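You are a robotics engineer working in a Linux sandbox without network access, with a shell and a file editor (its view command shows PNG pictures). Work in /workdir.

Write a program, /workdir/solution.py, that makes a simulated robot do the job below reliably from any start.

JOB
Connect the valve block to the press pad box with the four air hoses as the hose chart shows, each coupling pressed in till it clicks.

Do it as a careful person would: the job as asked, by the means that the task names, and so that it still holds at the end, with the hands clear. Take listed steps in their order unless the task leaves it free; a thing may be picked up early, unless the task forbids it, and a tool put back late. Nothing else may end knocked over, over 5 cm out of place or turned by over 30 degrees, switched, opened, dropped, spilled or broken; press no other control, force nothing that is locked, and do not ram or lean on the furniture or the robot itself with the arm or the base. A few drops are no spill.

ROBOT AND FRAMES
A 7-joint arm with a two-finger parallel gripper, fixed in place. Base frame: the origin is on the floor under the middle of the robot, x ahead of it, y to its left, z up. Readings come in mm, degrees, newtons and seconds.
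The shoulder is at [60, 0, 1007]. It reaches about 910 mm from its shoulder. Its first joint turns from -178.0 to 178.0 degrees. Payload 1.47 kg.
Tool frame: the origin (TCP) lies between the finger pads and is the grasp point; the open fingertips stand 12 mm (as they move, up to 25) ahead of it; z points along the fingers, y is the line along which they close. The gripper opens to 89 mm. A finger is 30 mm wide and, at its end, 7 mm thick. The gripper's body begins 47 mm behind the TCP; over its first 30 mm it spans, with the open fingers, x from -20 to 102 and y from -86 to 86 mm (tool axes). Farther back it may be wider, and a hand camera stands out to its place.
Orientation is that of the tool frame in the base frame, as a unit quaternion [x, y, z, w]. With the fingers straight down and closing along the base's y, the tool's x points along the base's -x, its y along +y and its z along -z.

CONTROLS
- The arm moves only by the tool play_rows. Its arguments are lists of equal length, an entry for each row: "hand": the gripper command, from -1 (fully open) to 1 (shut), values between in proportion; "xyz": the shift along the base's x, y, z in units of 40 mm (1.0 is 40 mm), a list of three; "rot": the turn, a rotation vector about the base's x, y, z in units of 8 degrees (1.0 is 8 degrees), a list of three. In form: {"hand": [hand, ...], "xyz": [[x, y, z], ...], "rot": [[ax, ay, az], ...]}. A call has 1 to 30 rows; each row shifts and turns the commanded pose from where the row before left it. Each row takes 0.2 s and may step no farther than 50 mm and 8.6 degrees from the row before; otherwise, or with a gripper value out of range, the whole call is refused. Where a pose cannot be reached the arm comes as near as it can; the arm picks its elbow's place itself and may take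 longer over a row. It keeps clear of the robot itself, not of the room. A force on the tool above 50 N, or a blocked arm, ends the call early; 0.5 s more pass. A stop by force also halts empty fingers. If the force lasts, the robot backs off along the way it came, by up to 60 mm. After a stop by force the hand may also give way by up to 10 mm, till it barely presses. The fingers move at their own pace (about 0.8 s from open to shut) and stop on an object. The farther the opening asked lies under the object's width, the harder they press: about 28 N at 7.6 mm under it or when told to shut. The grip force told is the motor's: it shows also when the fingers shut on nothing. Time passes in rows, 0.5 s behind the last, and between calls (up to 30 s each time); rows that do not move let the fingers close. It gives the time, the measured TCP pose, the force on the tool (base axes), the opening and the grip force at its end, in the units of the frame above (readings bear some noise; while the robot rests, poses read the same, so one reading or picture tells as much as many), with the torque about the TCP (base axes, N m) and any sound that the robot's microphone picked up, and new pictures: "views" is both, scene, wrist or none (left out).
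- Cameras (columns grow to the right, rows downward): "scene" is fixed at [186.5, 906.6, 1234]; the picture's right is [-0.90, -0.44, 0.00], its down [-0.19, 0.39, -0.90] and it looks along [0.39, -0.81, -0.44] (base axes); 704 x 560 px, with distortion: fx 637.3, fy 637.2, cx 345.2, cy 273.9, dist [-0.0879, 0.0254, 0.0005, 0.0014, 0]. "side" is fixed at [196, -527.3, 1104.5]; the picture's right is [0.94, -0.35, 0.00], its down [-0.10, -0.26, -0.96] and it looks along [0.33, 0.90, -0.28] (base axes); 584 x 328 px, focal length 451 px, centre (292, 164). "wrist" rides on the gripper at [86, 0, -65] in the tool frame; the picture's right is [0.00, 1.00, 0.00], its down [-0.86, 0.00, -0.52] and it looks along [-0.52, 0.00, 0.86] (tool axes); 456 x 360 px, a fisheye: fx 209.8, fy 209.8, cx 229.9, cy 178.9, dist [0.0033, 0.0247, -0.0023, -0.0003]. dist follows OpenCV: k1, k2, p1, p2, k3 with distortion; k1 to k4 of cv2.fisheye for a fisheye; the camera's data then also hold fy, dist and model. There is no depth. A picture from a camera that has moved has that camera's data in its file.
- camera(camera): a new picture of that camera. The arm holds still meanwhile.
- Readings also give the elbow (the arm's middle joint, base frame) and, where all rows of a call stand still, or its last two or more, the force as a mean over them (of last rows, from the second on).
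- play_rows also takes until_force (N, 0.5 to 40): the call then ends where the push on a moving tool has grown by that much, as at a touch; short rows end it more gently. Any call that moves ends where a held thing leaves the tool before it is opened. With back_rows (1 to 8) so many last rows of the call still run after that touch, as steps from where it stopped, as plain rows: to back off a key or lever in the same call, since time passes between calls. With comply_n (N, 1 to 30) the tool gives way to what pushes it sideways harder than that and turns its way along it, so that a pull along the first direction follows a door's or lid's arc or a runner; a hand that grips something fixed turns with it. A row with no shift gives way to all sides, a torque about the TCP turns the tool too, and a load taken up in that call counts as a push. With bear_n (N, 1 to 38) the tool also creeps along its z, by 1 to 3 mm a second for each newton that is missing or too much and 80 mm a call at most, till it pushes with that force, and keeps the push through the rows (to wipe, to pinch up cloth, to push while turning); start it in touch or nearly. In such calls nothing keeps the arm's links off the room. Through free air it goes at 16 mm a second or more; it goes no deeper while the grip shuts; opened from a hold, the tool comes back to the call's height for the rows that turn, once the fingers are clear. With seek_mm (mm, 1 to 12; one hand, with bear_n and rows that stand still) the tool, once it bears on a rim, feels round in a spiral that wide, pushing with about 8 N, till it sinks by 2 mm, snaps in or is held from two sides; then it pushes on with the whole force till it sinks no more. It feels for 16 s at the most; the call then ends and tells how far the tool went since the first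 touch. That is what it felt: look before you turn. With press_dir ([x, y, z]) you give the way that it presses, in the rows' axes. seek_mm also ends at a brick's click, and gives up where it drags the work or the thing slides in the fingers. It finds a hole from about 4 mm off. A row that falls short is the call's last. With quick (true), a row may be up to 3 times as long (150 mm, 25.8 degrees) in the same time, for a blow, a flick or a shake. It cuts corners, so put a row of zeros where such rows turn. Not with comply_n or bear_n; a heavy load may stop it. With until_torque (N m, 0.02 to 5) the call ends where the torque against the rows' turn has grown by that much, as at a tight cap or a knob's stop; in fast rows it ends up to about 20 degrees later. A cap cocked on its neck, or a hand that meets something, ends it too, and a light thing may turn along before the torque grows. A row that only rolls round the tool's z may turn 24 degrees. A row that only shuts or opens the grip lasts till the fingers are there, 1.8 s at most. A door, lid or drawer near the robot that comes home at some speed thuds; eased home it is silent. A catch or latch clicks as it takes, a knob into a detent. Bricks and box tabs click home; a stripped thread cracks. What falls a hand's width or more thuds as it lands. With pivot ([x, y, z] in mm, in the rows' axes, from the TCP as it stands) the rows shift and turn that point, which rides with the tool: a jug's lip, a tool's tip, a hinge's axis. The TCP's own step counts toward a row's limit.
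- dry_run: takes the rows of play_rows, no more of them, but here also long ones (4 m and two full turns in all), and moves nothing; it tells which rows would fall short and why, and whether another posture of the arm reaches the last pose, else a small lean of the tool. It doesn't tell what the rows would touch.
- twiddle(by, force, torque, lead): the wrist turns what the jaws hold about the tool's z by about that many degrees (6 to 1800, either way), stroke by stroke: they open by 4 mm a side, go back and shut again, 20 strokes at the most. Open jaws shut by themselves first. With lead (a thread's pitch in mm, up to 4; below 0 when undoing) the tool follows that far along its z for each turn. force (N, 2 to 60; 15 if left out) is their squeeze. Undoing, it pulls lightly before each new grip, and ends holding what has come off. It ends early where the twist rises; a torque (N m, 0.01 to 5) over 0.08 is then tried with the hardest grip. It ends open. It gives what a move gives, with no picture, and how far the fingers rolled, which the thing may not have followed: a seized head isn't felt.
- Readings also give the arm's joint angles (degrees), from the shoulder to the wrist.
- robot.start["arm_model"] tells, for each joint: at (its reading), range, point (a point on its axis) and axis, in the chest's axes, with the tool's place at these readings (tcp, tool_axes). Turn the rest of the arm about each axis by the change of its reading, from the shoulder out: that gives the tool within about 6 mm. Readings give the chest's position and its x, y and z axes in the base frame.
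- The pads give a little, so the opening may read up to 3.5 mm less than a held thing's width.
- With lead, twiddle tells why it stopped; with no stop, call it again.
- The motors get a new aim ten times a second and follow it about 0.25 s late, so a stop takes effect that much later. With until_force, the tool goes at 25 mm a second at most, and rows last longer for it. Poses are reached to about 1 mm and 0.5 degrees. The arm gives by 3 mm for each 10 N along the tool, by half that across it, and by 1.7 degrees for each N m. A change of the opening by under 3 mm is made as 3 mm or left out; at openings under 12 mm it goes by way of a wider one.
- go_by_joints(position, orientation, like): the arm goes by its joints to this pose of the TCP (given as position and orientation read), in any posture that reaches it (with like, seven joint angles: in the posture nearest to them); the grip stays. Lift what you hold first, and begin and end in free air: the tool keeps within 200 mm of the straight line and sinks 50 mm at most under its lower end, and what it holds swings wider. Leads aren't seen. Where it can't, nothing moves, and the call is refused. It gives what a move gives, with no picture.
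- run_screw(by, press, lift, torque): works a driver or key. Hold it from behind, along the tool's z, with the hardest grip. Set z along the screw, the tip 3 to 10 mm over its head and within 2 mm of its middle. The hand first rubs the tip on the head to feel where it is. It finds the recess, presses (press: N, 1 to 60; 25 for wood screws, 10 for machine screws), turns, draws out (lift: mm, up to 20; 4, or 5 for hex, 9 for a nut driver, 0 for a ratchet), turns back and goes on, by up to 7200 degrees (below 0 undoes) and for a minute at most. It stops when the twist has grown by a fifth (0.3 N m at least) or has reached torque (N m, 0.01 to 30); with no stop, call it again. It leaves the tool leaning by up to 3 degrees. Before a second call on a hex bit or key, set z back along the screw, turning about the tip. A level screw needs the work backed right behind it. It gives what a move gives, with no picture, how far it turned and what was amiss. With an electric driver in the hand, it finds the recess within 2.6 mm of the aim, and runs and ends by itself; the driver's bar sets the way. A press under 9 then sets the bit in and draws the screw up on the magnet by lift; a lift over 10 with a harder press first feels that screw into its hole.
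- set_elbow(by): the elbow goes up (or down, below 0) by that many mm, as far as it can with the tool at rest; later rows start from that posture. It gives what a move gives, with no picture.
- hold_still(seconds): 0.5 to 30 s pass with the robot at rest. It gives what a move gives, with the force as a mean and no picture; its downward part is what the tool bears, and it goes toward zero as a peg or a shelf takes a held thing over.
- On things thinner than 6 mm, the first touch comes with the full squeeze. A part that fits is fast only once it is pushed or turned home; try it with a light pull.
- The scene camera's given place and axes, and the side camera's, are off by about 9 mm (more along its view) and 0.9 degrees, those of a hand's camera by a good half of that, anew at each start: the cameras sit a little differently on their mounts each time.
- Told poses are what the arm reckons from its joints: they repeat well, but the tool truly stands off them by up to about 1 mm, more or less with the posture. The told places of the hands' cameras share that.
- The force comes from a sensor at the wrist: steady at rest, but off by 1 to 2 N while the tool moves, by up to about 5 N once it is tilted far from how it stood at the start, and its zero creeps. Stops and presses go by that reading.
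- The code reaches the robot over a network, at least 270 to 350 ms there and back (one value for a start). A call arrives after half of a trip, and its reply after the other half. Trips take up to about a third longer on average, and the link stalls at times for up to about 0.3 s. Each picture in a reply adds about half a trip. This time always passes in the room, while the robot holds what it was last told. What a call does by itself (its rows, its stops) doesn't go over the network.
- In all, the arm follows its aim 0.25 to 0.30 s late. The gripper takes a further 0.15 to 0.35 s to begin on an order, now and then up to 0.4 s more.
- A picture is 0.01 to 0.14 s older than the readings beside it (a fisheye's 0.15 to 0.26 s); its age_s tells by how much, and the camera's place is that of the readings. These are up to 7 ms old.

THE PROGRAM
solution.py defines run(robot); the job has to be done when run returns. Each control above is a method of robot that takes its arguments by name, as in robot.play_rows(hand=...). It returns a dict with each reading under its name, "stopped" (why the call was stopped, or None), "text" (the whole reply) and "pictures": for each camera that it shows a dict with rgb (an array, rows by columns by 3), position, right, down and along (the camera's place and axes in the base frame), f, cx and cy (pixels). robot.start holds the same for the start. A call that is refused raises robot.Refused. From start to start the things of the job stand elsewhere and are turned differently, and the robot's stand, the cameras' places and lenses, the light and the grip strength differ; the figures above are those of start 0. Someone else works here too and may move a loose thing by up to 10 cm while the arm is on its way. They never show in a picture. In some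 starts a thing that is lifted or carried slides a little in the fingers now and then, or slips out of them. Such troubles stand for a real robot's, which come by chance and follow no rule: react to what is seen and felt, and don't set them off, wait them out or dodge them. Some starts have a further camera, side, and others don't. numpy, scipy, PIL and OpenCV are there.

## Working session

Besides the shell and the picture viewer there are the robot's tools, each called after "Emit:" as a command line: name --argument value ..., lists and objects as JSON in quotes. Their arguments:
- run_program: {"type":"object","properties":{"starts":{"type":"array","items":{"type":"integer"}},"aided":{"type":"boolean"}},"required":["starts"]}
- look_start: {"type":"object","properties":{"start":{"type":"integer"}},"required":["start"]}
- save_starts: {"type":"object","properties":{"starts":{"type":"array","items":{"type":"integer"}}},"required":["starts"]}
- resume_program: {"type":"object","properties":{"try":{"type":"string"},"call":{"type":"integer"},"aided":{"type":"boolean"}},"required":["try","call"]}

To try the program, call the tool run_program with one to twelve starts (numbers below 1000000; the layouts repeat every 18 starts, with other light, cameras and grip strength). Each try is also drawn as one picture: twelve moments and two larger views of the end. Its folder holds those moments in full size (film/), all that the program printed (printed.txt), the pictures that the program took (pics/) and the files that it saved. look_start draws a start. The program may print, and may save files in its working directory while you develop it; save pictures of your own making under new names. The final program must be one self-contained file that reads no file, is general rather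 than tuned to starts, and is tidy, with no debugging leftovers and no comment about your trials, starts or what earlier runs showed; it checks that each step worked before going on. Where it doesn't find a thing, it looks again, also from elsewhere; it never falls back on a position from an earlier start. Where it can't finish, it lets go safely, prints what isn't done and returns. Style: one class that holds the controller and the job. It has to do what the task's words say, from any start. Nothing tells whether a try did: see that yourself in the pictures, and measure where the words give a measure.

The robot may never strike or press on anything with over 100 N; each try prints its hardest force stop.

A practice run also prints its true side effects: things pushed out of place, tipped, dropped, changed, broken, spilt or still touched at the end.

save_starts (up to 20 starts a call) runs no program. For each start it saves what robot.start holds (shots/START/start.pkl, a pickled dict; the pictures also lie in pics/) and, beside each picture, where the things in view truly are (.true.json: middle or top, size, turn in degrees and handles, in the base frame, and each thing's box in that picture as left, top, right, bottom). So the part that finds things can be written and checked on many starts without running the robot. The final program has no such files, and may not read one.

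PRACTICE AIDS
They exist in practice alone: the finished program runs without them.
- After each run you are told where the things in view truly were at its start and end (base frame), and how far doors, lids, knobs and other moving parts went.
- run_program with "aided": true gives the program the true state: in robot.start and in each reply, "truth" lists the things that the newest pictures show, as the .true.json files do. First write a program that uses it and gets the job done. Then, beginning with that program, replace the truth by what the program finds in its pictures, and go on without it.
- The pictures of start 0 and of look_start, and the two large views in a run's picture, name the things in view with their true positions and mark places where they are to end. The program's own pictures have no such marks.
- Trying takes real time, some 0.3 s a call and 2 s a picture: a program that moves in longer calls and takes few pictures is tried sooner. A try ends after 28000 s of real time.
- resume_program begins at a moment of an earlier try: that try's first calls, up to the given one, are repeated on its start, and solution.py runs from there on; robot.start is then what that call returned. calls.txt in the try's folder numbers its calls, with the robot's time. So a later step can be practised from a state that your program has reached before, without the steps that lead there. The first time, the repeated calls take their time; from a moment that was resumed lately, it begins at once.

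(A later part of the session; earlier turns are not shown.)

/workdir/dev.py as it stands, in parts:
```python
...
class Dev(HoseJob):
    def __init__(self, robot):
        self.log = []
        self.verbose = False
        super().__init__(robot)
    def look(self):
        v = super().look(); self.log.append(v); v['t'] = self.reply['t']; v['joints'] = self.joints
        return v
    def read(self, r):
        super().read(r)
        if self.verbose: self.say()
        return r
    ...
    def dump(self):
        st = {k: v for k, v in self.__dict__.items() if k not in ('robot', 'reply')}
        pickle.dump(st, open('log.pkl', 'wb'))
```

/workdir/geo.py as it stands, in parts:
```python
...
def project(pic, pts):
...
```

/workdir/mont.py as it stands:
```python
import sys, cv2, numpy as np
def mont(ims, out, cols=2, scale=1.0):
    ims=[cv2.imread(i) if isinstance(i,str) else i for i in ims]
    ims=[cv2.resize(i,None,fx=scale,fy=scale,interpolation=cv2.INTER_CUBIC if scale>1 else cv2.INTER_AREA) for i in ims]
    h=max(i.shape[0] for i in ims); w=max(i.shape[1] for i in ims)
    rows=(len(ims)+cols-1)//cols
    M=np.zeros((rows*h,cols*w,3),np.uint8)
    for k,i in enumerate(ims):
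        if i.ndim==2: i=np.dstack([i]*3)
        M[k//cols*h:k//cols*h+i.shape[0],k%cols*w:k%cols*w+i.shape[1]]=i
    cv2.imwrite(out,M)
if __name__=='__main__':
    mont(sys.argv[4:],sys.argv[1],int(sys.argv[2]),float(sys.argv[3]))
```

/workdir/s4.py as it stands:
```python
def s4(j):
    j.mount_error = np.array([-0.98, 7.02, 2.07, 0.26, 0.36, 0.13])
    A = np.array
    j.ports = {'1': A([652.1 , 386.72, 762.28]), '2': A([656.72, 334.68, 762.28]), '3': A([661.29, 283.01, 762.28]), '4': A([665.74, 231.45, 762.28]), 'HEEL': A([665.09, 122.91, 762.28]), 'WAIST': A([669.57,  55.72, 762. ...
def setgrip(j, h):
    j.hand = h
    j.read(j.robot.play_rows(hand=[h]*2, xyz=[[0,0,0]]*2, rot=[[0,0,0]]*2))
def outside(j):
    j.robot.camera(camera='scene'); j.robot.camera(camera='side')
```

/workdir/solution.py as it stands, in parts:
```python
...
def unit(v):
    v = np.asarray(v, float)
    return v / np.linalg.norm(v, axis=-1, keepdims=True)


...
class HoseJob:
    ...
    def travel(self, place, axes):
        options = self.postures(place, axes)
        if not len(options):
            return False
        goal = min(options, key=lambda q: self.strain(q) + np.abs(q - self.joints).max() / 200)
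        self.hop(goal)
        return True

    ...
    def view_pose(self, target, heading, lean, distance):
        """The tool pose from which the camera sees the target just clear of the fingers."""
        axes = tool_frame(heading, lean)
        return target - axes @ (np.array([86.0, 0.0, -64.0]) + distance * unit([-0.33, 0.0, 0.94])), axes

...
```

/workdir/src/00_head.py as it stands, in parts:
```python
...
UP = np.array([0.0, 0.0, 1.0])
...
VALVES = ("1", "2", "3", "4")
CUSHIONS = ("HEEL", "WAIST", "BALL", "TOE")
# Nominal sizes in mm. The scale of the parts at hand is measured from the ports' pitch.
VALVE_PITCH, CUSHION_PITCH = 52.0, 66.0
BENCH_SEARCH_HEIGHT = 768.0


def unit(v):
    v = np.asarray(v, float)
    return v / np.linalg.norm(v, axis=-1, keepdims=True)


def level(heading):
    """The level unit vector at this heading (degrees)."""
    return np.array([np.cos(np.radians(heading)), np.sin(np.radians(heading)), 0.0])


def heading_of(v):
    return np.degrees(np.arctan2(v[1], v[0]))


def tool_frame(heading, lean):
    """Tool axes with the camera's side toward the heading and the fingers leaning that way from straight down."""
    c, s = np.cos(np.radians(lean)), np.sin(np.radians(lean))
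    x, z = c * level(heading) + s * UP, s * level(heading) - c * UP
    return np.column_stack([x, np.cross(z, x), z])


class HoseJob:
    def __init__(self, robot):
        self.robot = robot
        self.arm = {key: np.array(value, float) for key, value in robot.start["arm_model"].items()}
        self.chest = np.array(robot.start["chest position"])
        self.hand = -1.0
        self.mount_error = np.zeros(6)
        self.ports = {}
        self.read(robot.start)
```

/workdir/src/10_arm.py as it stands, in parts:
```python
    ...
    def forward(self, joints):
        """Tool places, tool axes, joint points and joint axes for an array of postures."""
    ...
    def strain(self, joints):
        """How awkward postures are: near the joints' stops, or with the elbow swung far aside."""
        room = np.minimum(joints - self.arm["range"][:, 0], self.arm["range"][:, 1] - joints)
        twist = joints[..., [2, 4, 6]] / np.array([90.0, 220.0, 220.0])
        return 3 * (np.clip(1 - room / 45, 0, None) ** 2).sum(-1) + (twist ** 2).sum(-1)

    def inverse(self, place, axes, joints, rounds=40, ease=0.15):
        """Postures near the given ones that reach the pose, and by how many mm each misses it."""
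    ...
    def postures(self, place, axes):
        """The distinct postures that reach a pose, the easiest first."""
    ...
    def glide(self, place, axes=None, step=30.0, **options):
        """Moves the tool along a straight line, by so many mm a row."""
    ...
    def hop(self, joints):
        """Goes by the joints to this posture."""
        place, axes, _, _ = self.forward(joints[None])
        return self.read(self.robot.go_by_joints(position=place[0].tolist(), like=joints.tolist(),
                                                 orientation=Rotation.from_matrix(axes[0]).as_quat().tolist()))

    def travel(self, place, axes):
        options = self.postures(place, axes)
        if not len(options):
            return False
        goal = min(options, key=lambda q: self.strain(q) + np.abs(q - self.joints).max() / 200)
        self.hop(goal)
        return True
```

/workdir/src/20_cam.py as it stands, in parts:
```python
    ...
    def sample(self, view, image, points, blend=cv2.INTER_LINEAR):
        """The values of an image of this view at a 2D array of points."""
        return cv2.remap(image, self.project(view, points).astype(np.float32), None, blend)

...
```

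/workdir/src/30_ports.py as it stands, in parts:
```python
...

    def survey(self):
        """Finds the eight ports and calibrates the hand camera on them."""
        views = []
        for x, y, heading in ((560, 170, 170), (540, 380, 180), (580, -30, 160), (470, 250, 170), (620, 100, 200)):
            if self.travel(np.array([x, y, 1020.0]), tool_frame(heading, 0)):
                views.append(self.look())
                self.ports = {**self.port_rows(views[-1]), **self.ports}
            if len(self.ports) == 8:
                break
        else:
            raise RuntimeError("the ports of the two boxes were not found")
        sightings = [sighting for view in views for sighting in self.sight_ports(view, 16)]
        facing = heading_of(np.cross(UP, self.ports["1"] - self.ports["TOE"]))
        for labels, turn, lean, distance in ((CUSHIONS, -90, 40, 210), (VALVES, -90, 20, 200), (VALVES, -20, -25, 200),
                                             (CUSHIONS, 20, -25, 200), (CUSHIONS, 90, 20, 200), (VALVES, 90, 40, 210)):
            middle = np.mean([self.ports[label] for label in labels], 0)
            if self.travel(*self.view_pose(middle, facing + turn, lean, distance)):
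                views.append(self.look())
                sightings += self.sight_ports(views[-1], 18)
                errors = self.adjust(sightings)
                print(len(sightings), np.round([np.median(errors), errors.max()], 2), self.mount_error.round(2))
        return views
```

```bash
cd /workdir; head -38 runs/009_start4/printed.txt | cut -c1-250
```

```text
 t 40.9 p [643.6, 233.3, 806.7] F [0.5, 0.8, 1.5] T [-0.08, 0.24, -0.08] gap 15.6 hl 184.9 -45.2 -0.2  
 t 43.3 p [643.0, 233.8, 805.9] F [1.2, 1.0, 4.6] T [0.0, 0.08, -0.02] gap 15.6 hl 185.0 -45.5 0.0  
    [666.0, 235.0, 787.0] 7.0 4
 t 51.8 p [643.6, 228.2, 798.4] F [0.3, 0.7, 2.4] T [-0.06, 0.14, -0.07] gap 15.3 hl 185.5 -45.6 0.3 stopped in row 8: it sank and bears again, or is held from two sides;  {'the tool went since the first touch': [0.3, -5.8, -7.6]}
t: 51.8
position: [643.6, 228.2, 798.4]
orientation: [-0.043, 0.921, 0.021, 0.387]
force: [0.3, 0.7, 2.4]
mean force: [-0.16, -0.75, 8.81]
torque: [-0.06, 0.14, -0.07]
finger_gap: 15.3
gripper_force: 28.3
joint angles: [72.4, 60.5, -67.7, 115.7, -56.2, -32.4, -77.3]
elbow: [186.1, 237.9, 1134.1]
joints allow a turn about the tool's z of: [360.0, -150.0]
the tool went since the first touch: [0.3, -5.8, -7.6]
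chest position: [0.1, -0.0, 1007.0]
chest axes: [[1.0, 0.0, 0.0], [0.0, 1.0, 0.0], [0.0, 0.0, 1.0]]
stopped in row 8: it sank and bears again, or is held from two sides; the commanded pose 
    [667.0, 230.0, 780.0] 12.0 3
 t 53.3 p [643.9, 228.3, 798.6] F [-1.2, 0.2, -3.0] T [-0.11, 0.34, -0.08] gap 15.3 hl 185.4 -45.1 0.2  
 t 55.8 p [644.2, 228.3, 798.9] F [-0.1, 0.8, 1.7] T [-0.09, 0.16, -0.08] gap 22.1 hl 185.5 -45.0 0.3  
    [667.0, 230.0, 781.0] 12.0 3
 t 58.5 p [660.5, 231.4, 831.7] F [0.1, 0.7, 2.0] T [-0.1, 0.22, -0.08] gap 22.1 hl 185.1 -45.5 0.2  
 t 60.1 p [660.6, 231.2, 831.9] F [0.3, 0.2, 2.0] T [-0.07, 0.2, -0.07] gap 10.5 hl 185.1 -45.5 0.2  
 t 61.4 p [660.5, 231.2, 831.8] F [0.2, 0.3, 2.0] T [-0.09, 0.2, -0.07] gap 10.5 hl 185.1 -45.5 0.2  
    [667.0, 231.0, 781.0] 12.0 3
 t 64.7 p [658.0, 230.0, 825.3] F [0.4, 0.1, 7.6] T [-0.12, 0.18, -0.09] gap 10.5 hl 184.9 -46.0 0.2  
 t 67.2 p [656.9, 228.7, 823.6] F [0.2, 0.2, 15.3] T [-0.05, 0.08, -0.07] gap 10.5 hl 184.8 -46.5 0.4  
 t 69.6 p [655.8, 228.6, 822.1] F [0.0, 0.7, 23.0] T [-0.05, 0.03, -0.05] gap 10.5 hl 184.9 -47.0 0.4  
 t 72.0 p [654.6, 229.2, 818.2] F [1.4, 1.9, 29.5] T [-0.08, -0.02, -0.02] gap 10.9 hl 184.9 -47.5 0.6  {'heard': 'snap'}
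 t 74.5 p [654.4, 229.0, 818.0] F [0.6, 2.6, 37.8] T [-0.07, -0.05, -0.02] gap 11.2 hl 184.9 -48.0 0.7  
 t 75.8 p [654.5, 229.0, 818.0] F [0.6, 2.6, 37.9] T [-0.07, -0.04, -0.03] gap 11.2 hl 184.9 -48.0 0.7  
    [666.0, 230.0, 775.0] 13.0 2
 t 78.8 p [656.1, 229.5, 820.4] F [-0.1, 0.4, 1.6] T [-0.07, 0.22, -0.06] gap 10.5 hl 184.9 -45.5 -0.1  
 t 80.4 p [656.2, 229.7, 820.6] F [0.1, 0.6, 1.8] T [-0.07, 0.21, -0.07] gap 26.5 hl 184.9 -45.5 -0.1  
 t 82.4 p [643.3, 229.2, 795.8] F [0.3, 0.7, 2.1] T [-0.08, 0.25, -0.07] gap 26.5 hl 184.9 -45.1 0.2  
 t 84.2 p [643.4, 229.1, 796.0] F [0.9, -0.5, 2.3] T [-0.12, 0.18, -0.09] gap 15.3 hl 184.9 -45.1 0.1  
```

```bash
cd /workdir
cat > exp.py <<'EOF'
def run(robot):
    j = Dev(robot); s4(j)
    j.verbose = True
    j.pics = []
    try:
        sc = robot.start['pictures']['scene']
        setgrip(j, 0.3)
        z = unit(sc['down']); 
        for y in (unit(sc['along']), unit(sc['right'])):
            R = Rotation.from_matrix(np.column_stack([np.cross(y, z), y, z])).as_matrix()
            p = sc['position'] + 430 * sc['along'] + 130 * z
            print(j.travel(p, R)); j.look()
            j.pics.append((robot.camera(camera='scene')['pictures']['scene'], j.place, j.axes))
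        setgrip(j, -1); j.look()
        j.pics.append((robot.camera(camera='scene')['pictures']['scene'], j.place, j.axes))
    finally:
        j.dump()
EOF
cat src/*.py dev.py s4.py exp.py > solution.py
```

```text
(no output)
```

Emit:
run_program --starts '[4]' --aided true

```text
start 4: the program ran to its end; ended at 16 s after 13 calls; force stops 0; side effects: none; picture: runs/010_start4/film.png
truly, at the start (base frame, mm): red air hose middle [452.0, 394.0, 729.0]; red coupling middle [476.0, 247.0, 732.0], turned -50.0 degrees; red coupling middle [516.0, 264.0, 732.0], turned 21.0 degrees; blue air hose middle [539.0, -113.0, 730.0]; blue coupling middle [460.0, 9.0, 732.0], turned 21.0 degrees; blue coupling middle [489.0, 26.0, 732.0], turned 6.0 degrees; yellow air hose middle [443.0, 304.0, 726.0]; yellow coupling middle [499.0, 168.0, 732.0], turned -145.0 degrees; yellow coupling middle [537.0, 190.0, 731.0], turned -149.0 degrees; black air hose middle [578.0, -63.0, 727.0]; black coupling middle [550.0, 73.0, 732.0], turned -10.0 degrees; black coupling middle [584.0, 89.0, 732.0], turned 177.0 degrees; press pad box middle [720.0, 25.0, 749.0], turned -86.0 degrees; valve block middle [689.0, 311.0, 750.0], turned -85.0 degrees
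truly, at the end (base frame, mm): red air hose middle [452.0, 394.0, 729.0]; red coupling middle [476.0, 247.0, 732.0], turned -50.0 degrees; red coupling middle [516.0, 264.0, 732.0], turned 21.0 degrees; blue air hose middle [539.0, -113.0, 730.0]; blue coupling middle [460.0, 9.0, 732.0], turned 21.0 degrees; blue coupling middle [489.0, 26.0, 732.0], turned 6.0 degrees; yellow air hose middle [443.0, 304.0, 726.0]; yellow coupling middle [499.0, 168.0, 732.0], turned -145.0 degrees; yellow coupling middle [537.0, 190.0, 731.0], turned -149.0 degrees; black air hose middle [578.0, -63.0, 727.0]; black coupling middle [550.0, 73.0, 732.0], turned -10.0 degrees; black coupling middle [584.0, 89.0, 732.0], turned 177.0 degrees
 t 1.9 p [454.1, 91.0, 1027.1] F [0.0, 0.0, 0.0] T [0.0, -0.01, 0.0] gap 30.9 hl 180.0 -0.1 0.0  
 t 4.0 p [418.5, -248.3, 984.6] F [0.9, 0.4, -0.4] T [-0.08, 0.12, -0.09] gap 30.9 hl 163.5 -0.1 -41.5  
True
 t 5.3 p [418.6, -248.1, 984.4] F [0.7, 0.5, -0.8] T [-0.13, 0.11, -0.06] gap 30.9 hl 163.5 -0.1 -41.7  
 t 9.4 p [418.2, -248.0, 984.0] F [0.9, 0.6, -0.5] T [-0.12, 0.11, -0.06] gap 30.9 hl 73.6 -41.9 -0.2  
True
 t 10.7 p [418.1, -247.9, 984.4] F [0.8, 0.5, -0.6] T [-0.12, 0.1, -0.07] gap 30.9 hl 73.8 -41.9 -0.1  
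 t 13.8 p [418.6, -247.9, 984.5] F [0.9, 0.5, -0.7] T [-0.13, 0.12, -0.08] gap 88.7 hl 73.3 -41.8 -0.2  
 t 15.1 p [418.6, -247.9, 984.5] F [0.8, 0.5, -0.7] T [-0.12, 0.1, -0.06] gap 88.7 hl 73.3 -41.8 -0.2
```

```bash
cd /workdir; cat > t3.py <<'EOF'
import pickle
from geo import *
from mont import mont
st=pickle.load(open('runs/010_start4/log.pkl','rb'))
ims=[]
for k,(pic,p,R) in enumerate(st['pics']):
    Z,U=np.meshgrid(np.arange(-260,50,0.45),np.arange(-130,130,0.45),indexing='ij')
    P=p+Z[...,None]*R[:,2]+U[...,None]*R[:,0 if k==0 else 1]
    uv=project(pic,P).astype(np.float32)
    im=cv2.remap(pic['rgb'],uv,None,cv2.INTER_CUBIC)[...,::-1]
    im=(255*(im/255.)**0.6).astype(np.uint8).copy()
    for z in range(-240,50,20):
        cv2.putText(im,str(z),(0,int((z+260)/.45)+4),0,0.45,(0,0,255),1)
        for u in range(-120,130,20): cv2.circle(im,(int((u+130)/.45),int((z+260)/.45)),2 if u and z else 3,(0,255,0) if u and z else (0,0,255),-1)
    ims.append(im)
mont(ims,'v/a.png',3)
EOF
python3 t3.py
```

```text
(no output)
```

View /workdir/v/a.png

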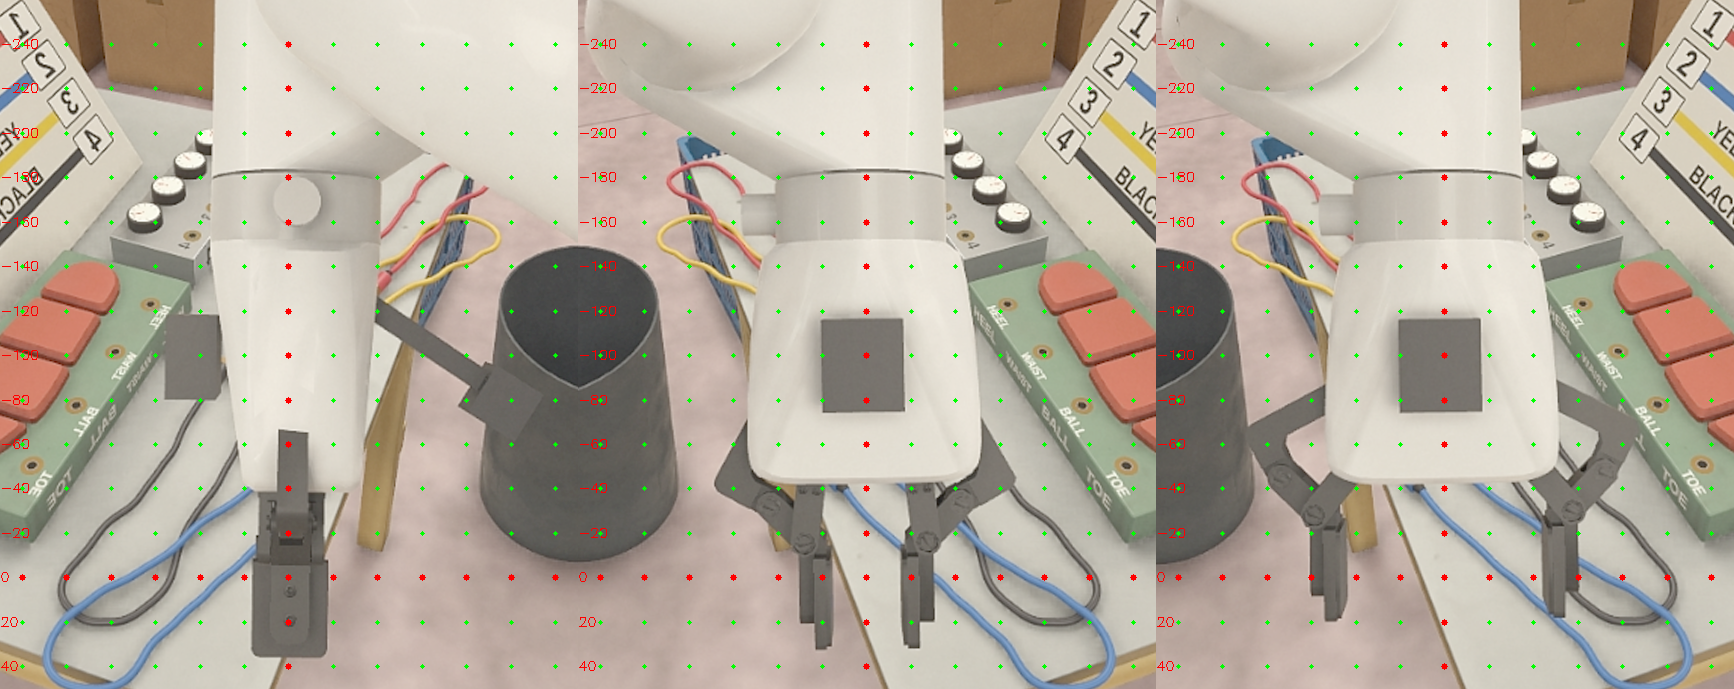

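```bash
cd /workdir; python3 - <<'EOF'
s=open('src/10_arm.py').read()
i=s.index('    def travel(')
s=s[:i]+'''    def grip(self, gap):
        """Opens the fingers to this gap; 0 shuts them."""
        self.hand = float(np.clip(1 - gap / 44.4, -1, 1))
        return self.read(self.robot.play_rows(hand=[self.hand], xyz=[[0, 0, 0]], rot=[[0, 0, 0]]))

    def swing_is_free(self, start, goal):
        """Whether the hand stays as clear of the bench on a way by the joints as it is at the way's ends."""
        places, axes, _, _ = self.forward(np.linspace(start, goal, 25))
        room = self.clearance(self.hull(places, axes, self.gap)).min(1)
        astray = np.linalg.norm(places - np.linspace(places[0], places[-1], 25), axis=1).max()
        return room.min() > min(room[0], room[-1], 130) - 15 and astray < 170 and \\
            places[:, 2].min() > places[[0, -1], 2].min() - 40

    def route(self, start, goal, depth=2):
        """Postures to go through by the joints, so that the hand keeps clear of the bench."""
        if not depth or self.swing_is_free(start, goal):
            return [goal]
        places, axes, _, _ = self.forward(np.linspace(start, goal, 3))
        place = (places[0] + places[2]) / 2
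        place[2] = max(places[0, 2], places[2, 2]) + 20
        middle = self.inverse(place, tool_frame(heading_of(axes[1][:, 1]) + 90, 0), (start + goal) / 2, 20, 0.05)[0][0]
        return self.route(start, middle, depth - 1) + self.route(middle, goal, depth - 1)

    def travel(self, place, axes, posture=None):
        """Takes the empty hand through free air to a pose. Tells whether it got there."""
        options = self.postures(place, axes) if posture is None else self.inverse(place, axes, posture, 12, 0)[0]
        for goal in sorted(options, key=lambda joints: self.strain(joints) + np.abs(joints - self.joints).max() / 200):
            try:
                for joints in self.route(self.joints, goal):
                    self.hop(joints)
            except self.robot.Refused:
                continue
            return np.linalg.norm(self.place - place) < 10
        return False

'''
open('src/10_arm.py','w').write(s)

s=open('src/00_head.py').read()
s=s.replace('''VALVE_PITCH, CUSHION_PITCH = 52.0, 66.0
''','''VALVE_PITCH, CUSHION_PITCH, PORT_HEIGHT = 51.9, 67.3, 38.4
''')
s=s.replace('''        self.ports = {}
''','''        self.ports = {}
        self.bench = None
''')
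open('src/00_head.py','w').write(s)

s=open('src/30_ports.py').read()
s=s.replace('''                print(len(sightings), np.round([np.median(errors), errors.max()], 2), self.mount_error.round(2))
        return views
''','''                self.measure_bench()
        print(len(views), len(sightings), np.round([np.median(errors), errors.max()], 2), self.mount_error.round(2), self.scale, self.bench)
        return views
''')
s=s.replace('''        facing = heading_of(np.cross(UP, self.ports["1"] - self.ports["TOE"]))
''','''        self.measure_bench()
''').replace('facing + turn','self.facing + turn')
s=s.replace('''    def survey(self):''','''    def measure_bench(self):
        """Derives the parts' scale, the bench's height and the way the boxes face from the ports."""
        spans = [np.linalg.norm(self.ports[labels[0]] - self.ports[labels[3]]) for labels in (VALVES, CUSHIONS)]
        self.scale = sum(spans) / 3 / (VALVE_PITCH + CUSHION_PITCH)
        self.middle = np.mean(list(self.ports.values()), 0)
        self.bench = self.middle[2] - PORT_HEIGHT * self.scale
        self.facing = heading_of(np.cross(UP, self.ports[VALVES[0]] - self.ports[CUSHIONS[3]])) % 360

    def survey(self):''')
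s=s.replace("(VALVES, 90, 40, 210)","(VALVES, 90, 25, 200)")
open('src/30_ports.py','w').write(s)
EOF
cat > src/15_room.py <<'EOF'
    # ------------------------------------------------------------------ shapes of the hand and the bench

    @staticmethod
    def finger_blocks(gap):
        """Opposite corners, in tool axes, of the blocks that make up the fingers, the pads first."""
        inner = gap / 2
        tip = np.sqrt(55.0 ** 2 - (inner - 9) ** 2) - 30
        blocks = np.array([[(-15, inner, tip - 40), (15, inner + 7, tip)],
                           [(-9, inner, tip - 42), (9, inner + 13, tip - 8)],
                           [(-14, inner, tip - 72), (14, inner + 20, tip - 42)],
                           [(-8, inner + 20, tip - 72), (8, inner + 36, tip - 54)],
                           [(-7, inner + 36, tip - 88), (7, inner + 49, tip - 66)]])
        return np.stack([blocks, blocks * [1, -1, 1]], 1).reshape(-1, 2, 3)

    @staticmethod
    def block_points(blocks, pitch):
        """Points on the faces of blocks."""
        points = []
        for low, high in blocks:
            counts = [int(abs(b - a) / pitch) + 2 for a, b in zip(low, high)]
            share = np.stack(np.meshgrid(*[np.linspace(0, 1, count) for count in counts]), -1).reshape(-1, 3)
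            points.append(low + (high - low) * share[(share % 1 == 0).any(1)])
        return np.vstack(points)

    def hull(self, places, axes, gap):
        """Points on the hand for an array of tool poses."""
        points = self.block_points(np.vstack([self.finger_blocks(gap), BODY_BLOCKS]), 16)
        return places[:, None] + points @ axes.transpose(0, 2, 1)

    def box_frame(self, labels):
        """The middle of a box's row of ports, and axes that point to its back, its left and up."""
        left = unit(self.ports[labels[0]] - self.ports[labels[3]])
        return np.mean([self.ports[label] for label in labels], 0), np.column_stack([np.cross(left, UP), left, UP])

    def fixture_distance(self, points):
        """The distance of points from the two boxes and the chart behind them, below 0 inside."""
        behind, height = (self.middle - points) @ level(self.facing), points[..., 2] - self.bench
        distance = np.maximum(0.94 * (CHART_SETBACK - behind) + 0.34 * height, height - CHART_HEIGHT)
        for labels, blocks in BOX_BLOCKS.items():
            middle, axes = self.box_frame(labels)
            local = (points - middle) @ axes
            for low, high in blocks * self.scale:
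                out = np.maximum(low - local, local - high)
                distance = np.minimum(distance, np.linalg.norm(np.maximum(out, 0), axis=-1) + np.minimum(out.max(-1), 0))
        return distance

    def clearance(self, points):
        """The distance of points from everything rigid."""
        if self.bench is None:
            return points[..., 2] - BENCH_SEARCH_HEIGHT - 100
        return np.minimum(self.fixture_distance(points), points[..., 2] - self.bench)

EOF
python3 - <<'EOF'
s=open('/workdir/src/00_head.py').read()
s=s.replace('''BENCH_SEARCH_HEIGHT = 768.0
''','''BENCH_SEARCH_HEIGHT = 768.0
CHART_SETBACK, CHART_HEIGHT = 120.0, 285.0

# Each box's case and what stands on it: opposite corners, measured back, left and up from the middle of its ports.
BOX_BLOCKS = {VALVES: np.array([[(-19, -111, -60), (78, 111, 0)], [(38, -97, -10), (74, 97, 14)]], float),
              CUSHIONS: np.array([[(-22, -145, -60), (118, 145, 0)], [(18, -128, -10), (108, 128, 12)]], float)}

# The gripper's body, the block on its back, the camera and its strut: opposite corners in tool axes.
BODY_BLOCKS = np.array([[(-23, -50, -85), (32, 50, -47)], [(-32, -50, -130), (36, 50, -85)],
                        [(-38, -46, -250), (38, 46, -130)], [(-55, -17, -123), (-30, 17, -87)],
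                        [(76, -15, -102), (111, 15, -68)], [(38, -6, -130), (58, 6, -112)],
                        [(58, -6, -118), (78, 6, -98)]], float)
''')
open('/workdir/src/00_head.py','w').write(s)
s=open('/workdir/dev.py').read()
s=s.replace("""        super().__init__(robot)
""","""        cam = robot.camera
        class Proxy:
            def __getattr__(p, name): return getattr(robot, name)
            def camera(p, **kw):
                r = cam(**kw); self.truth = r.get('truth'); return r
        super().__init__(Proxy())
""",1).replace("v['joints'] = self.joints","v['joints'] = self.joints; v['truth'] = self.truth")
open('/workdir/dev.py','w').write(s)
EOF
cat > exp.py <<'EOF'
def run(robot):
    j = Dev(robot)
    try:
        j.survey()
        front = level(j.facing); left = np.cross(front, UP)
        base = np.r_[j.middle[:2], j.bench]
        for f, l in ((110, 130), (40, 0), (110, -130), (170, 0)):
            ok = j.travel(*j.view_pose(base + front * f + left * l, j.facing + 15, 10, 320))
            if not ok: print('no', f, l)
            j.look()
        T = [t for t in robot.start['truth'] if 'coupling' in t['name']]
        j.grip(36)
        for name, turn in (('yellow', 90), ('black', -90)):
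            c = np.array([t['centre'] for t in T if t['name'].startswith(name)][0])
            p, R = j.view_pose(c, j.facing + turn, 40, 170)
            if j.travel(p + UP * 30 + front * 50, R):
                j.look(); j.glide(p, R); j.look(); j.glide(p + UP * 80)
            else: print('no', name)
    finally:
        j.dump()
EOF
cat src/*.py dev.py exp.py > solution.py
```

```text
(no output)
```

Emit:
run_program --starts '[0,3,6,8,9,10,12,14]' --aided true

```text
start 0: the program ran to its end; ended at 98 s after 55 calls; force stops 0; side effects: none; picture: runs/011_start0/film.png
truly, at the start (base frame, mm): red air hose middle [509.0, 481.0, 740.0]; red coupling middle [432.0, 359.0, 738.0], turned -26.0 degrees; red coupling middle [466.0, 345.0, 739.0], turned -23.0 degrees; blue air hose middle [543.0, -34.0, 735.0]; blue coupling middle [469.0, 95.0, 738.0], turned 35.0 degrees; blue coupling middle [509.0, 108.0, 739.0], turned -55.0 degrees; yellow air hose middle [516.0, 431.0, 735.0]; yellow coupling middle [528.0, 286.0, 738.0], turned -169.0 degrees; yellow coupling middle [567.0, 292.0, 738.0], turned -168.0 degrees; black air hose middle [557.0, 62.0, 739.0]; black coupling middle [559.0, 206.0, 739.0], turned -77.0 degrees; black coupling middle [578.0, 205.0, 738.0], turned 177.0 degrees
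truly, at the end (base frame, mm): red air hose middle [509.0, 481.0, 740.0]; red coupling middle [432.0, 359.0, 738.0], turned -26.0 degrees; red coupling middle [466.0, 345.0, 739.0], turned -23.0 degrees; blue air hose middle [543.0, -34.0, 735.0]; blue coupling middle [469.0, 95.0, 738.0], turned 35.0 degrees; blue coupling middle [509.0, 108.0, 739.0], turned -55.0 degrees; yellow air hose middle [516.0, 431.0, 735.0]; yellow coupling middle [528.0, 286.0, 738.0], turned -169.0 degrees; yellow coupling middle [567.0, 292.0, 738.0], turned -168.0 degrees; black air hose middle [557.0, 62.0, 739.0]; black coupling middle [559.0, 206.0, 739.0], turned -77.0 degrees; black coupling middle [578.0, 205.0, 738.0], turned 177.0 degrees; press pad box middle [690.0, 146.0, 755.0], turned -85.0 degrees; hose chart middle [852.0, 296.0, 866.0], turned -85.0 degrees; valve block middle [653.0, 448.0, 756.0], turned -85.0 degrees
6 33 [0.1 0.3] [ 1.16  6.16 11.6   0.22  0.38 -0.55] 0.9877494670608232 731.2794784727766

start 3: the program ran to its end; ended at 84 s after 47 calls; force stops 0; side effects: none; picture: runs/011_start3/film.png
truly, at the start (base frame, mm): red air hose middle [346.0, 580.0, 736.0]; red coupling middle [289.0, 443.0, 736.0], turned 164.0 degrees; red coupling middle [334.0, 433.0, 736.0], turned 178.0 degrees; blue air hose middle [411.0, 165.0, 732.0]; blue coupling middle [344.0, 298.0, 736.0], turned 145.0 degrees; blue coupling middle [385.0, 312.0, 736.0], turned 29.0 degrees; yellow air hose middle [388.0, 622.0, 733.0]; yellow coupling middle [408.0, 476.0, 737.0], turned -100.0 degrees; yellow coupling middle [459.0, 488.0, 736.0], turned 144.0 degrees; black air hose middle [478.0, 107.0, 734.0]; black coupling middle [401.0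, 227.0, 736.0], turned -163.0 degrees; black coupling middle [458.0, 261.0, 736.0], turned -175.0 degrees; press pad box middle [591.0, 292.0, 754.0], turned -75.0 degrees; valve block middle [538.0, 573.0, 755.0], turned -74.0 degrees
truly, at the end (base frame, mm): red air hose middle [346.0, 580.0, 736.0]; red coupling middle [289.0, 443.0, 736.0], turned 164.0 degrees; red coupling middle [334.0, 433.0, 736.0], turned 178.0 degrees; blue air hose middle [411.0, 165.0, 732.0]; blue coupling middle [344.0, 298.0, 736.0], turned 145.0 degrees; blue coupling middle [385.0, 312.0, 736.0], turned 29.0 degrees; yellow air hose middle [388.0, 622.0, 733.0]; yellow coupling middle [408.0, 476.0, 737.0], turned -100.0 degrees; yellow coupling middle [459.0, 488.0, 736.0], turned 144.0 degrees; black air hose middle [478.0, 107.0, 734.0]; black coupling middle [401.0, 227.0, 736.0], turned -163.0 degrees; black coupling middle [458.0, 261.0, 736.0], turned -175.0 degrees; press pad box middle [591.0, 292.0, 754.0], turned -75.0 degrees; hose chart middle [735.0, 454.0, 851.0], turned -76.0 degrees
7 39 [0.13 0.33] [-2.78  1.58 -7.45  0.11  0.34  0.07] 1.0379789548428238 728.977894259069
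no yellow

start 6: the program ran to its end; ended at 111 s after 59 calls; force stops 0; side effects: none; picture: runs/011_start6/film.png
truly, at the start (base frame, mm): red air hose middle [416.0, 357.0, 734.0]; red coupling middle [415.0, 212.0, 732.0], turned -171.0 degrees; red coupling middle [446.0, 214.0, 732.0], turned -160.0 degrees; blue air hose middle [571.0, -64.0, 730.0]; blue coupling middle [467.0, 46.0, 732.0], turned 40.0 degrees; blue coupling middle [514.0, 69.0, 732.0], turned -33.0 degrees; yellow air hose middle [420.0, 391.0, 731.0]; yellow coupling middle [513.0, 280.0, 734.0], turned -81.0 degrees; yellow coupling middle [529.0, 297.0, 732.0], turned -123.0 degrees; black air hose middle [585.0, 20.0, 728.0]; black coupling middle [534.0, 154.0, 732.0], turned 14.0 degrees; black coupling middle [579.0, 171.0, 732.0], turned -177.0 degrees; press pad box middle [701.0, 65.0, 749.0], turned -82.0 degrees
truly, at the end (base frame, mm): red air hose middle [416.0, 357.0, 734.0]; red coupling middle [415.0, 212.0, 732.0], turned -171.0 degrees; red coupling middle [446.0, 214.0, 732.0], turned -160.0 degrees; blue air hose middle [571.0, -64.0, 730.0]; blue coupling middle [467.0, 46.0, 732.0], turned 40.0 degrees; blue coupling middle [514.0, 69.0, 732.0], turned -33.0 degrees; yellow air hose middle [420.0, 391.0, 731.0]; yellow coupling middle [513.0, 280.0, 734.0], turned -81.0 degrees; yellow coupling middle [529.0, 297.0, 732.0], turned -123.0 degrees; black air hose middle [585.0, 20.0, 728.0]; black coupling middle [534.0, 154.0, 732.0], turned 14.0 degrees; black coupling middle [579.0, 171.0, 732.0], turned -177.0 degrees; press pad box middle [701.0, 65.0, 749.0], turned -82.0 degrees; valve block middle [647.0, 342.0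, 750.0], turned -79.0 degrees; hose chart middle [855.0, 223.0, 860.0], turned -82.0 degrees
6 34 [0.18 0.46] [-1.24 -2.08 -2.51  0.37  0.74  0.21] 0.9962222968944938 723.4828721979686

start 8: the program ran to its end; ended at 84 s after 48 calls; force stops 0; side effects: none; picture: runs/011_start8/film.png
truly, at the start (base frame, mm): red air hose middle [570.0, 362.0, 730.0]; red coupling middle [517.0, 224.0, 734.0], turned 5.0 degrees; red coupling middle [559.0, 214.0, 734.0], turned 161.0 degrees; blue air hose middle [434.0, -132.0, 730.0]; blue coupling middle [475.0, 10.0, 734.0], turned 151.0 degrees; blue coupling middle [514.0, -8.0, 734.0], turned -22.0 degrees; yellow air hose middle [674.0, 366.0, 730.0]; yellow coupling middle [583.0, 249.0, 734.0], turned 134.0 degrees; yellow coupling middle [648.0, 214.0, 734.0], turned 150.0 degrees; black air hose middle [545.0, -24.0, 730.0]; black coupling middle [534.0, 131.0, 734.0], turned 166.0 degrees; black coupling middle [594.0, 111.0, 734.0], turned 156.0 degrees
truly, at the end (base frame, mm): red air hose middle [570.0, 362.0, 730.0]; red coupling middle [517.0, 224.0, 734.0], turned 5.0 degrees; red coupling middle [559.0, 214.0, 734.0], turned 161.0 degrees; blue air hose middle [434.0, -132.0, 730.0]; blue coupling middle [475.0, 10.0, 734.0], turned 151.0 degrees; blue coupling middle [514.0, -8.0, 734.0], turned -22.0 degrees; yellow air hose middle [674.0, 366.0, 730.0]; yellow coupling middle [583.0, 249.0, 734.0], turned 134.0 degrees; yellow coupling middle [648.0, 214.0, 734.0], turned 150.0 degrees; black air hose middle [545.0, -24.0, 730.0]; black coupling middle [534.0, 131.0, 734.0], turned 166.0 degrees; black coupling middle [594.0, 111.0, 734.0], turned 156.0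 degrees; press pad box middle [694.0, -41.0, 752.0], turned -105.0 degrees; valve block middle [766.0, 238.0, 753.0], turned -102.0 degrees; hose chart middle [898.0, 45.0, 859.0], turned -105.0 degrees
6 36 [0.17 0.8 ] [ 5.56 -1.19  6.67  0.07  0.56 -0.05] 1.0317028437009257 726.9363968533215
no yellow

start 9: the program ran to its end; ended at 98 s after 57 calls; force stops 0; side effects: none; picture: runs/011_start9/film.png
truly, at the start (base frame, mm): red air hose middle [360.0, 437.0, 729.0]; red coupling middle [414.0, 304.0, 733.0], turned -79.0 degrees; red coupling middle [435.0, 313.0, 731.0], turned 18.0 degrees; blue air hose middle [555.0, -24.0, 727.0]; blue coupling middle [464.0, 96.0, 731.0], turned -155.0 degrees; blue coupling middle [503.0, 111.0, 731.0], turned 38.0 degrees; yellow air hose middle [482.0, 466.0, 727.0]; yellow coupling middle [514.0, 324.0, 731.0], turned -168.0 degrees; yellow coupling middle [550.0, 334.0, 731.0], turned -173.0 degrees; black air hose middle [578.0, 115.0, 727.0]; black coupling middle [500.0, 239.0, 731.0], turned 173.0 degrees; black coupling middle [540.0, 257.0, 731.0], turned -171.0 degrees; valve block middle [629.0, 442.0, 750.0], turned -77.0 degrees
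truly, at the end (base frame, mm): red air hose middle [360.0, 437.0, 729.0]; red coupling middle [414.0, 304.0, 733.0], turned -79.0 degrees; red coupling middle [435.0, 313.0, 731.0], turned 18.0 degrees; blue air hose middle [555.0, -24.0, 727.0]; blue coupling middle [464.0, 96.0, 731.0], turned -155.0 degrees; blue coupling middle [503.0, 111.0, 731.0], turned 38.0 degrees; yellow air hose middle [482.0, 466.0, 727.0]; yellow coupling middle [514.0, 324.0, 731.0], turned -168.0 degrees; yellow coupling middle [550.0, 334.0, 731.0], turned -173.0 degrees; black air hose middle [578.0, 115.0, 727.0]; black coupling middle [500.0, 239.0, 731.0], turned 173.0 degrees; black coupling middle [540.0, 257.0, 731.0], turned -171.0 degrees; press pad box middle [700.0, 176.0, 749.0], turned -75.0 degrees; valve block middle [629.0, 442.0, 750.0], turned -77.0 degrees; hose chart middle [833.0, 352.0, 852.0], turned -75.0 degrees
6 34 [0.12 0.38] [ 1.25  0.21 -5.4  -0.05  0.5  -0.14] 1.0073589038990998 723.6618033056058

start 10: the program ran to its end; ended at 90 s after 49 calls; force stops 0; side effects: none; picture: runs/011_start10/film.png
truly, at the start (base frame, mm): red air hose middle [517.0, 332.0, 725.0]; red coupling middle [464.0, 194.0, 732.0], turned 153.0 degrees; red coupling middle [545.0, 181.0, 731.0], turned -178.0 degrees; blue air hose middle [476.0, -87.0, 727.0]; blue coupling middle [478.0, 60.0, 731.0], turned 70.0 degrees; blue coupling middle [521.0, 55.0, 731.0], turned -5.0 degrees; yellow air hose middle [617.0, 329.0, 728.0]; yellow coupling middle [627.0, 191.0, 731.0], turned -9.0 degrees; yellow coupling middle [568.0, 185.0, 731.0], turned -9.0 degrees; black air hose middle [501.0, -208.0, 728.0]; black coupling middle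 [589.0, -93.0, 732.0], turned -158.0 degrees; black coupling middle [571.0, -83.0, 731.0], turned -14.0 degrees
truly, at the end (base frame, mm): red air hose middle [517.0, 332.0, 725.0]; red coupling middle [464.0, 194.0, 732.0], turned 153.0 degrees; red coupling middle [545.0, 181.0, 731.0], turned -178.0 degrees; blue air hose middle [476.0, -87.0, 727.0]; blue coupling middle [478.0, 60.0, 731.0], turned 70.0 degrees; blue coupling middle [521.0, 55.0, 731.0], turned -5.0 degrees; yellow air hose middle [617.0, 329.0, 728.0]; yellow coupling middle [627.0, 191.0, 731.0], turned -9.0 degrees; yellow coupling middle [568.0, 185.0, 731.0], turned -9.0 degrees; black air hose middle [501.0, -208.0, 728.0]; black coupling middle [589.0, -93.0, 732.0], turned -153.0 degrees; black coupling middle [571.0, -83.0, 731.0], turned -14.0 degrees; press pad box middle [677.0, -93.0, 749.0], turned -105.0 degrees; hose chart middle [881.0, -8.0, 848.0], turned -105.0 degrees; valve block middle [760.0, 182.0, 750.0], turned -107.0 degrees
6 34 [0.16 0.54] [-1.22  1.6   3.65  0.01  0.2   0.14] 1.0148057887448658 723.4729381763728
no yellow

start 12: the program ran to its end; ended at 86 s after 48 calls; force stops 0; side effects: none; picture: runs/011_start12/film.png
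truly, at the start (base frame, mm): red air hose middle [545.0, 428.0, 741.0]; red coupling middle [449.0, 307.0, 743.0], turned -24.0 degrees; red coupling middle [488.0, 304.0, 743.0], turned 150.0 degrees; blue air hose middle [471.0, -98.0, 740.0]; blue coupling middle [476.0, 52.0, 743.0], turned 167.0 degrees; blue coupling middle [500.0, 43.0, 743.0], turned -132.0 degrees; yellow air hose middle [560.0, 446.0, 743.0]; yellow coupling middle [558.0, 303.0, 743.0], turned -172.0 degrees; yellow coupling middle [605.0, 306.0, 743.0], turned -169.0 degrees; black air hose middle [546.0, -9.0, 739.0]; black coupling middle [563.0, 138.0, 743.0], turned 125.0 degrees; black coupling middle [606.0, 126.0, 743.0], turned 149.0 degrees; press pad box middle [710.0, 52.0, 761.0], turned -93.0 degrees
truly, at the end (base frame, mm): red air hose middle [545.0, 428.0, 741.0]; red coupling middle [449.0, 307.0, 743.0], turned -24.0 degrees; red coupling middle [488.0, 304.0, 743.0], turned 150.0 degrees; blue air hose middle [471.0, -98.0, 740.0]; blue coupling middle [476.0, 52.0, 743.0], turned 167.0 degrees; blue coupling middle [500.0, 43.0, 743.0], turned -132.0 degrees; yellow air hose middle [560.0, 446.0, 743.0]; yellow coupling middle [558.0, 303.0, 743.0], turned -172.0 degrees; yellow coupling middle [605.0, 306.0, 743.0], turned -169.0 degrees; black air hose middle [546.0, -9.0, 739.0]; black coupling middle [563.0, 138.0, 743.0], turned 125.0 degrees; black coupling middle [606.0, 126.0, 743.0], turned 149.0 degrees; press pad box middle [710.0, 52.0, 761.0], turned -93.0 degrees; valve block middle [713.0, 338.0, 762.0], turned -100.0 degrees; hose chart middle [892.0, 177.0, 871.0], turned -93.0 degrees
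6 32 [0.23 0.5 ] [-1.71  2.75 -3.21 -0.19  0.35  0.55] 1.0230849630658325 736.2896337431017
no yellow

start 14: the program ran to its end; ended at 99 s after 54 calls; force stops 0; side effects: none; picture: runs/011_start14/film.png
truly, at the start (base frame, mm): red air hose middle [604.0, 288.0, 734.0]; red coupling middle [556.0, 150.0, 738.0], turned 123.0 degrees; red coupling middle [600.0, 142.0, 738.0], turned 134.0 degrees; blue air hose middle [459.0, -195.0, 734.0]; blue coupling middle [488.0, -49.0, 738.0], turned -18.0 degrees; blue coupling middle [536.0, -71.0, 738.0], turned 6.0 degrees; yellow air hose middle [629.0, 191.0, 736.0]; yellow coupling middle [596.0, 46.0, 738.0], turned -178.0 degrees; yellow coupling middle [638.0, 59.0, 738.0], turned -179.0 degrees; black air hose middle [574.0, -217.0, 734.0]; black coupling middle [558.0, -67.0, 738.0], turned -126.0 degrees; black coupling middle [646.0, -84.0, 738.0], turned 141.0 degrees; press pad box middle [725.0, -124.0, 755.0], turned -100.0 degrees
truly, at the end (base frame, mm): red air hose middle [604.0, 288.0, 734.0]; red coupling middle [556.0, 150.0, 738.0], turned 123.0 degrees; red coupling middle [600.0, 142.0, 738.0], turned 134.0 degrees; blue air hose middle [459.0, -195.0, 734.0]; blue coupling middle [488.0, -49.0, 738.0], turned -18.0 degrees; blue coupling middle [536.0, -71.0, 738.0], turned 6.0 degrees; yellow air hose middle [629.0, 191.0, 736.0]; yellow coupling middle [596.0, 46.0, 738.0], turned -178.0 degrees; yellow coupling middle [638.0, 59.0, 738.0], turned -179.0 degrees; black air hose middle [574.0, -217.0, 734.0]; black coupling middle [558.0, -67.0, 738.0], turned -126.0 degrees; black coupling middle [646.0, -84.0, 738.0], turned 141.0 degrees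; press pad box middle [725.0, -124.0, 755.0], turned -100.0 degrees; hose chart middle [911.0, -114.0, 854.0], turned -101.0 degrees; valve block middle [780.0, 152.0, 756.0], turned -112.0 degrees
6 36 [0.19 0.37] [ 0.24 -5.87  5.64 -0.37  0.1  -0.44] 0.9673352993967848 731.3665714570952
```

```bash
du -sh /workdir/runs; df -h /workdir | tail -1
```

```text
205M	/workdir/runs
/dev/vda        252G  1.7G   80G   2% /
```

```bash
cd /workdir
mkdir -p data; for n in 0 3 6 8 9 10 12 14; do cp runs/011_start$n/log.pkl data/a$n.pkl; done
cat > off.py <<'EOF'
"""offline helpers: load a logged state into a HoseJob built from the current sources"""
import glob, pickle, time, sys
exec(''.join(open(f).read() for f in sorted(glob.glob('/workdir/src/*.py'))))
from mont import mont
np.set_printoptions(precision=2, suppress=True, linewidth=200)
def load(path):
    class R: start = pickle.load(open('/workdir/shots/4/start.pkl', 'rb'))
    j = HoseJob(R)
    j.__dict__.update(pickle.load(open(path, 'rb')))
    return j
def up(im, k=2): return cv2.resize(im, None, fx=k, fy=k, interpolation=cv2.INTER_CUBIC)
EOF
cat > t4.py <<'EOF'
from off import *
ims=[]
for n in (0,3,6,8,9,10,12,14):
    j=load(f'data/a{n}.pkl')
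    front=level(j.facing); left=np.cross(front,UP)
    F,L=np.meshgrid(np.arange(40,200,8),np.arange(-300,300,8))
    P=np.r_[j.middle[:2],j.bench]+F[...,None]*front+L[...,None]*left
    out=[]
    for v in j.log:
        c=j.sample(v,v['rgb'],P).reshape(-1,3); c=c[c.sum(1)>150]
        out.append(np.median(c,0).astype(int).tolist())
    print(n,out[::2])
    for v in j.log[-3::2]:
        ims.append(v['rgb'][60:240,110:350,::-1])
mont(ims,'v/a.png',4,2)
EOF
python3 t4.py
```

```text
0 [[153, 144, 129], [129, 120, 106], [136, 127, 113], [141, 133, 121], [146, 138, 124], [131, 125, 113], [131, 124, 112]]
3 [[151, 145, 139], [141, 135, 128], [145, 139, 131], [154, 149, 141], [163, 153, 144], [143, 134, 126], [139, 134, 130]]
6 [[113, 114, 119], [118, 119, 123], [139, 141, 147], [128, 130, 135], [118, 121, 125], [114, 115, 118], [129, 130, 134]]
8 [[146, 141, 125], [145, 141, 125], [151, 147, 129], [155, 150, 132], [146, 141, 126], [151, 146, 127]]
9 [[184, 154, 150], [208, 173, 170], [184, 153, 148], [168, 141, 138], [186, 154, 150], [162, 135, 133], [174, 145, 140]]
10 [[139, 135, 132], [129, 125, 121], [142, 139, 135], [127, 124, 121], [151, 147, 144], [125, 123, 125]]
12 [[203, 183, 174], [221, 200, 190], [216, 195, 184], [213, 191, 183], [207, 187, 179], [201, 180, 172]]
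14 [[166, 175, 173], [145, 152, 148], [166, 175, 170], [152, 160, 158], [160, 167, 165], [140, 148, 147], [152, 160, 159]]
```

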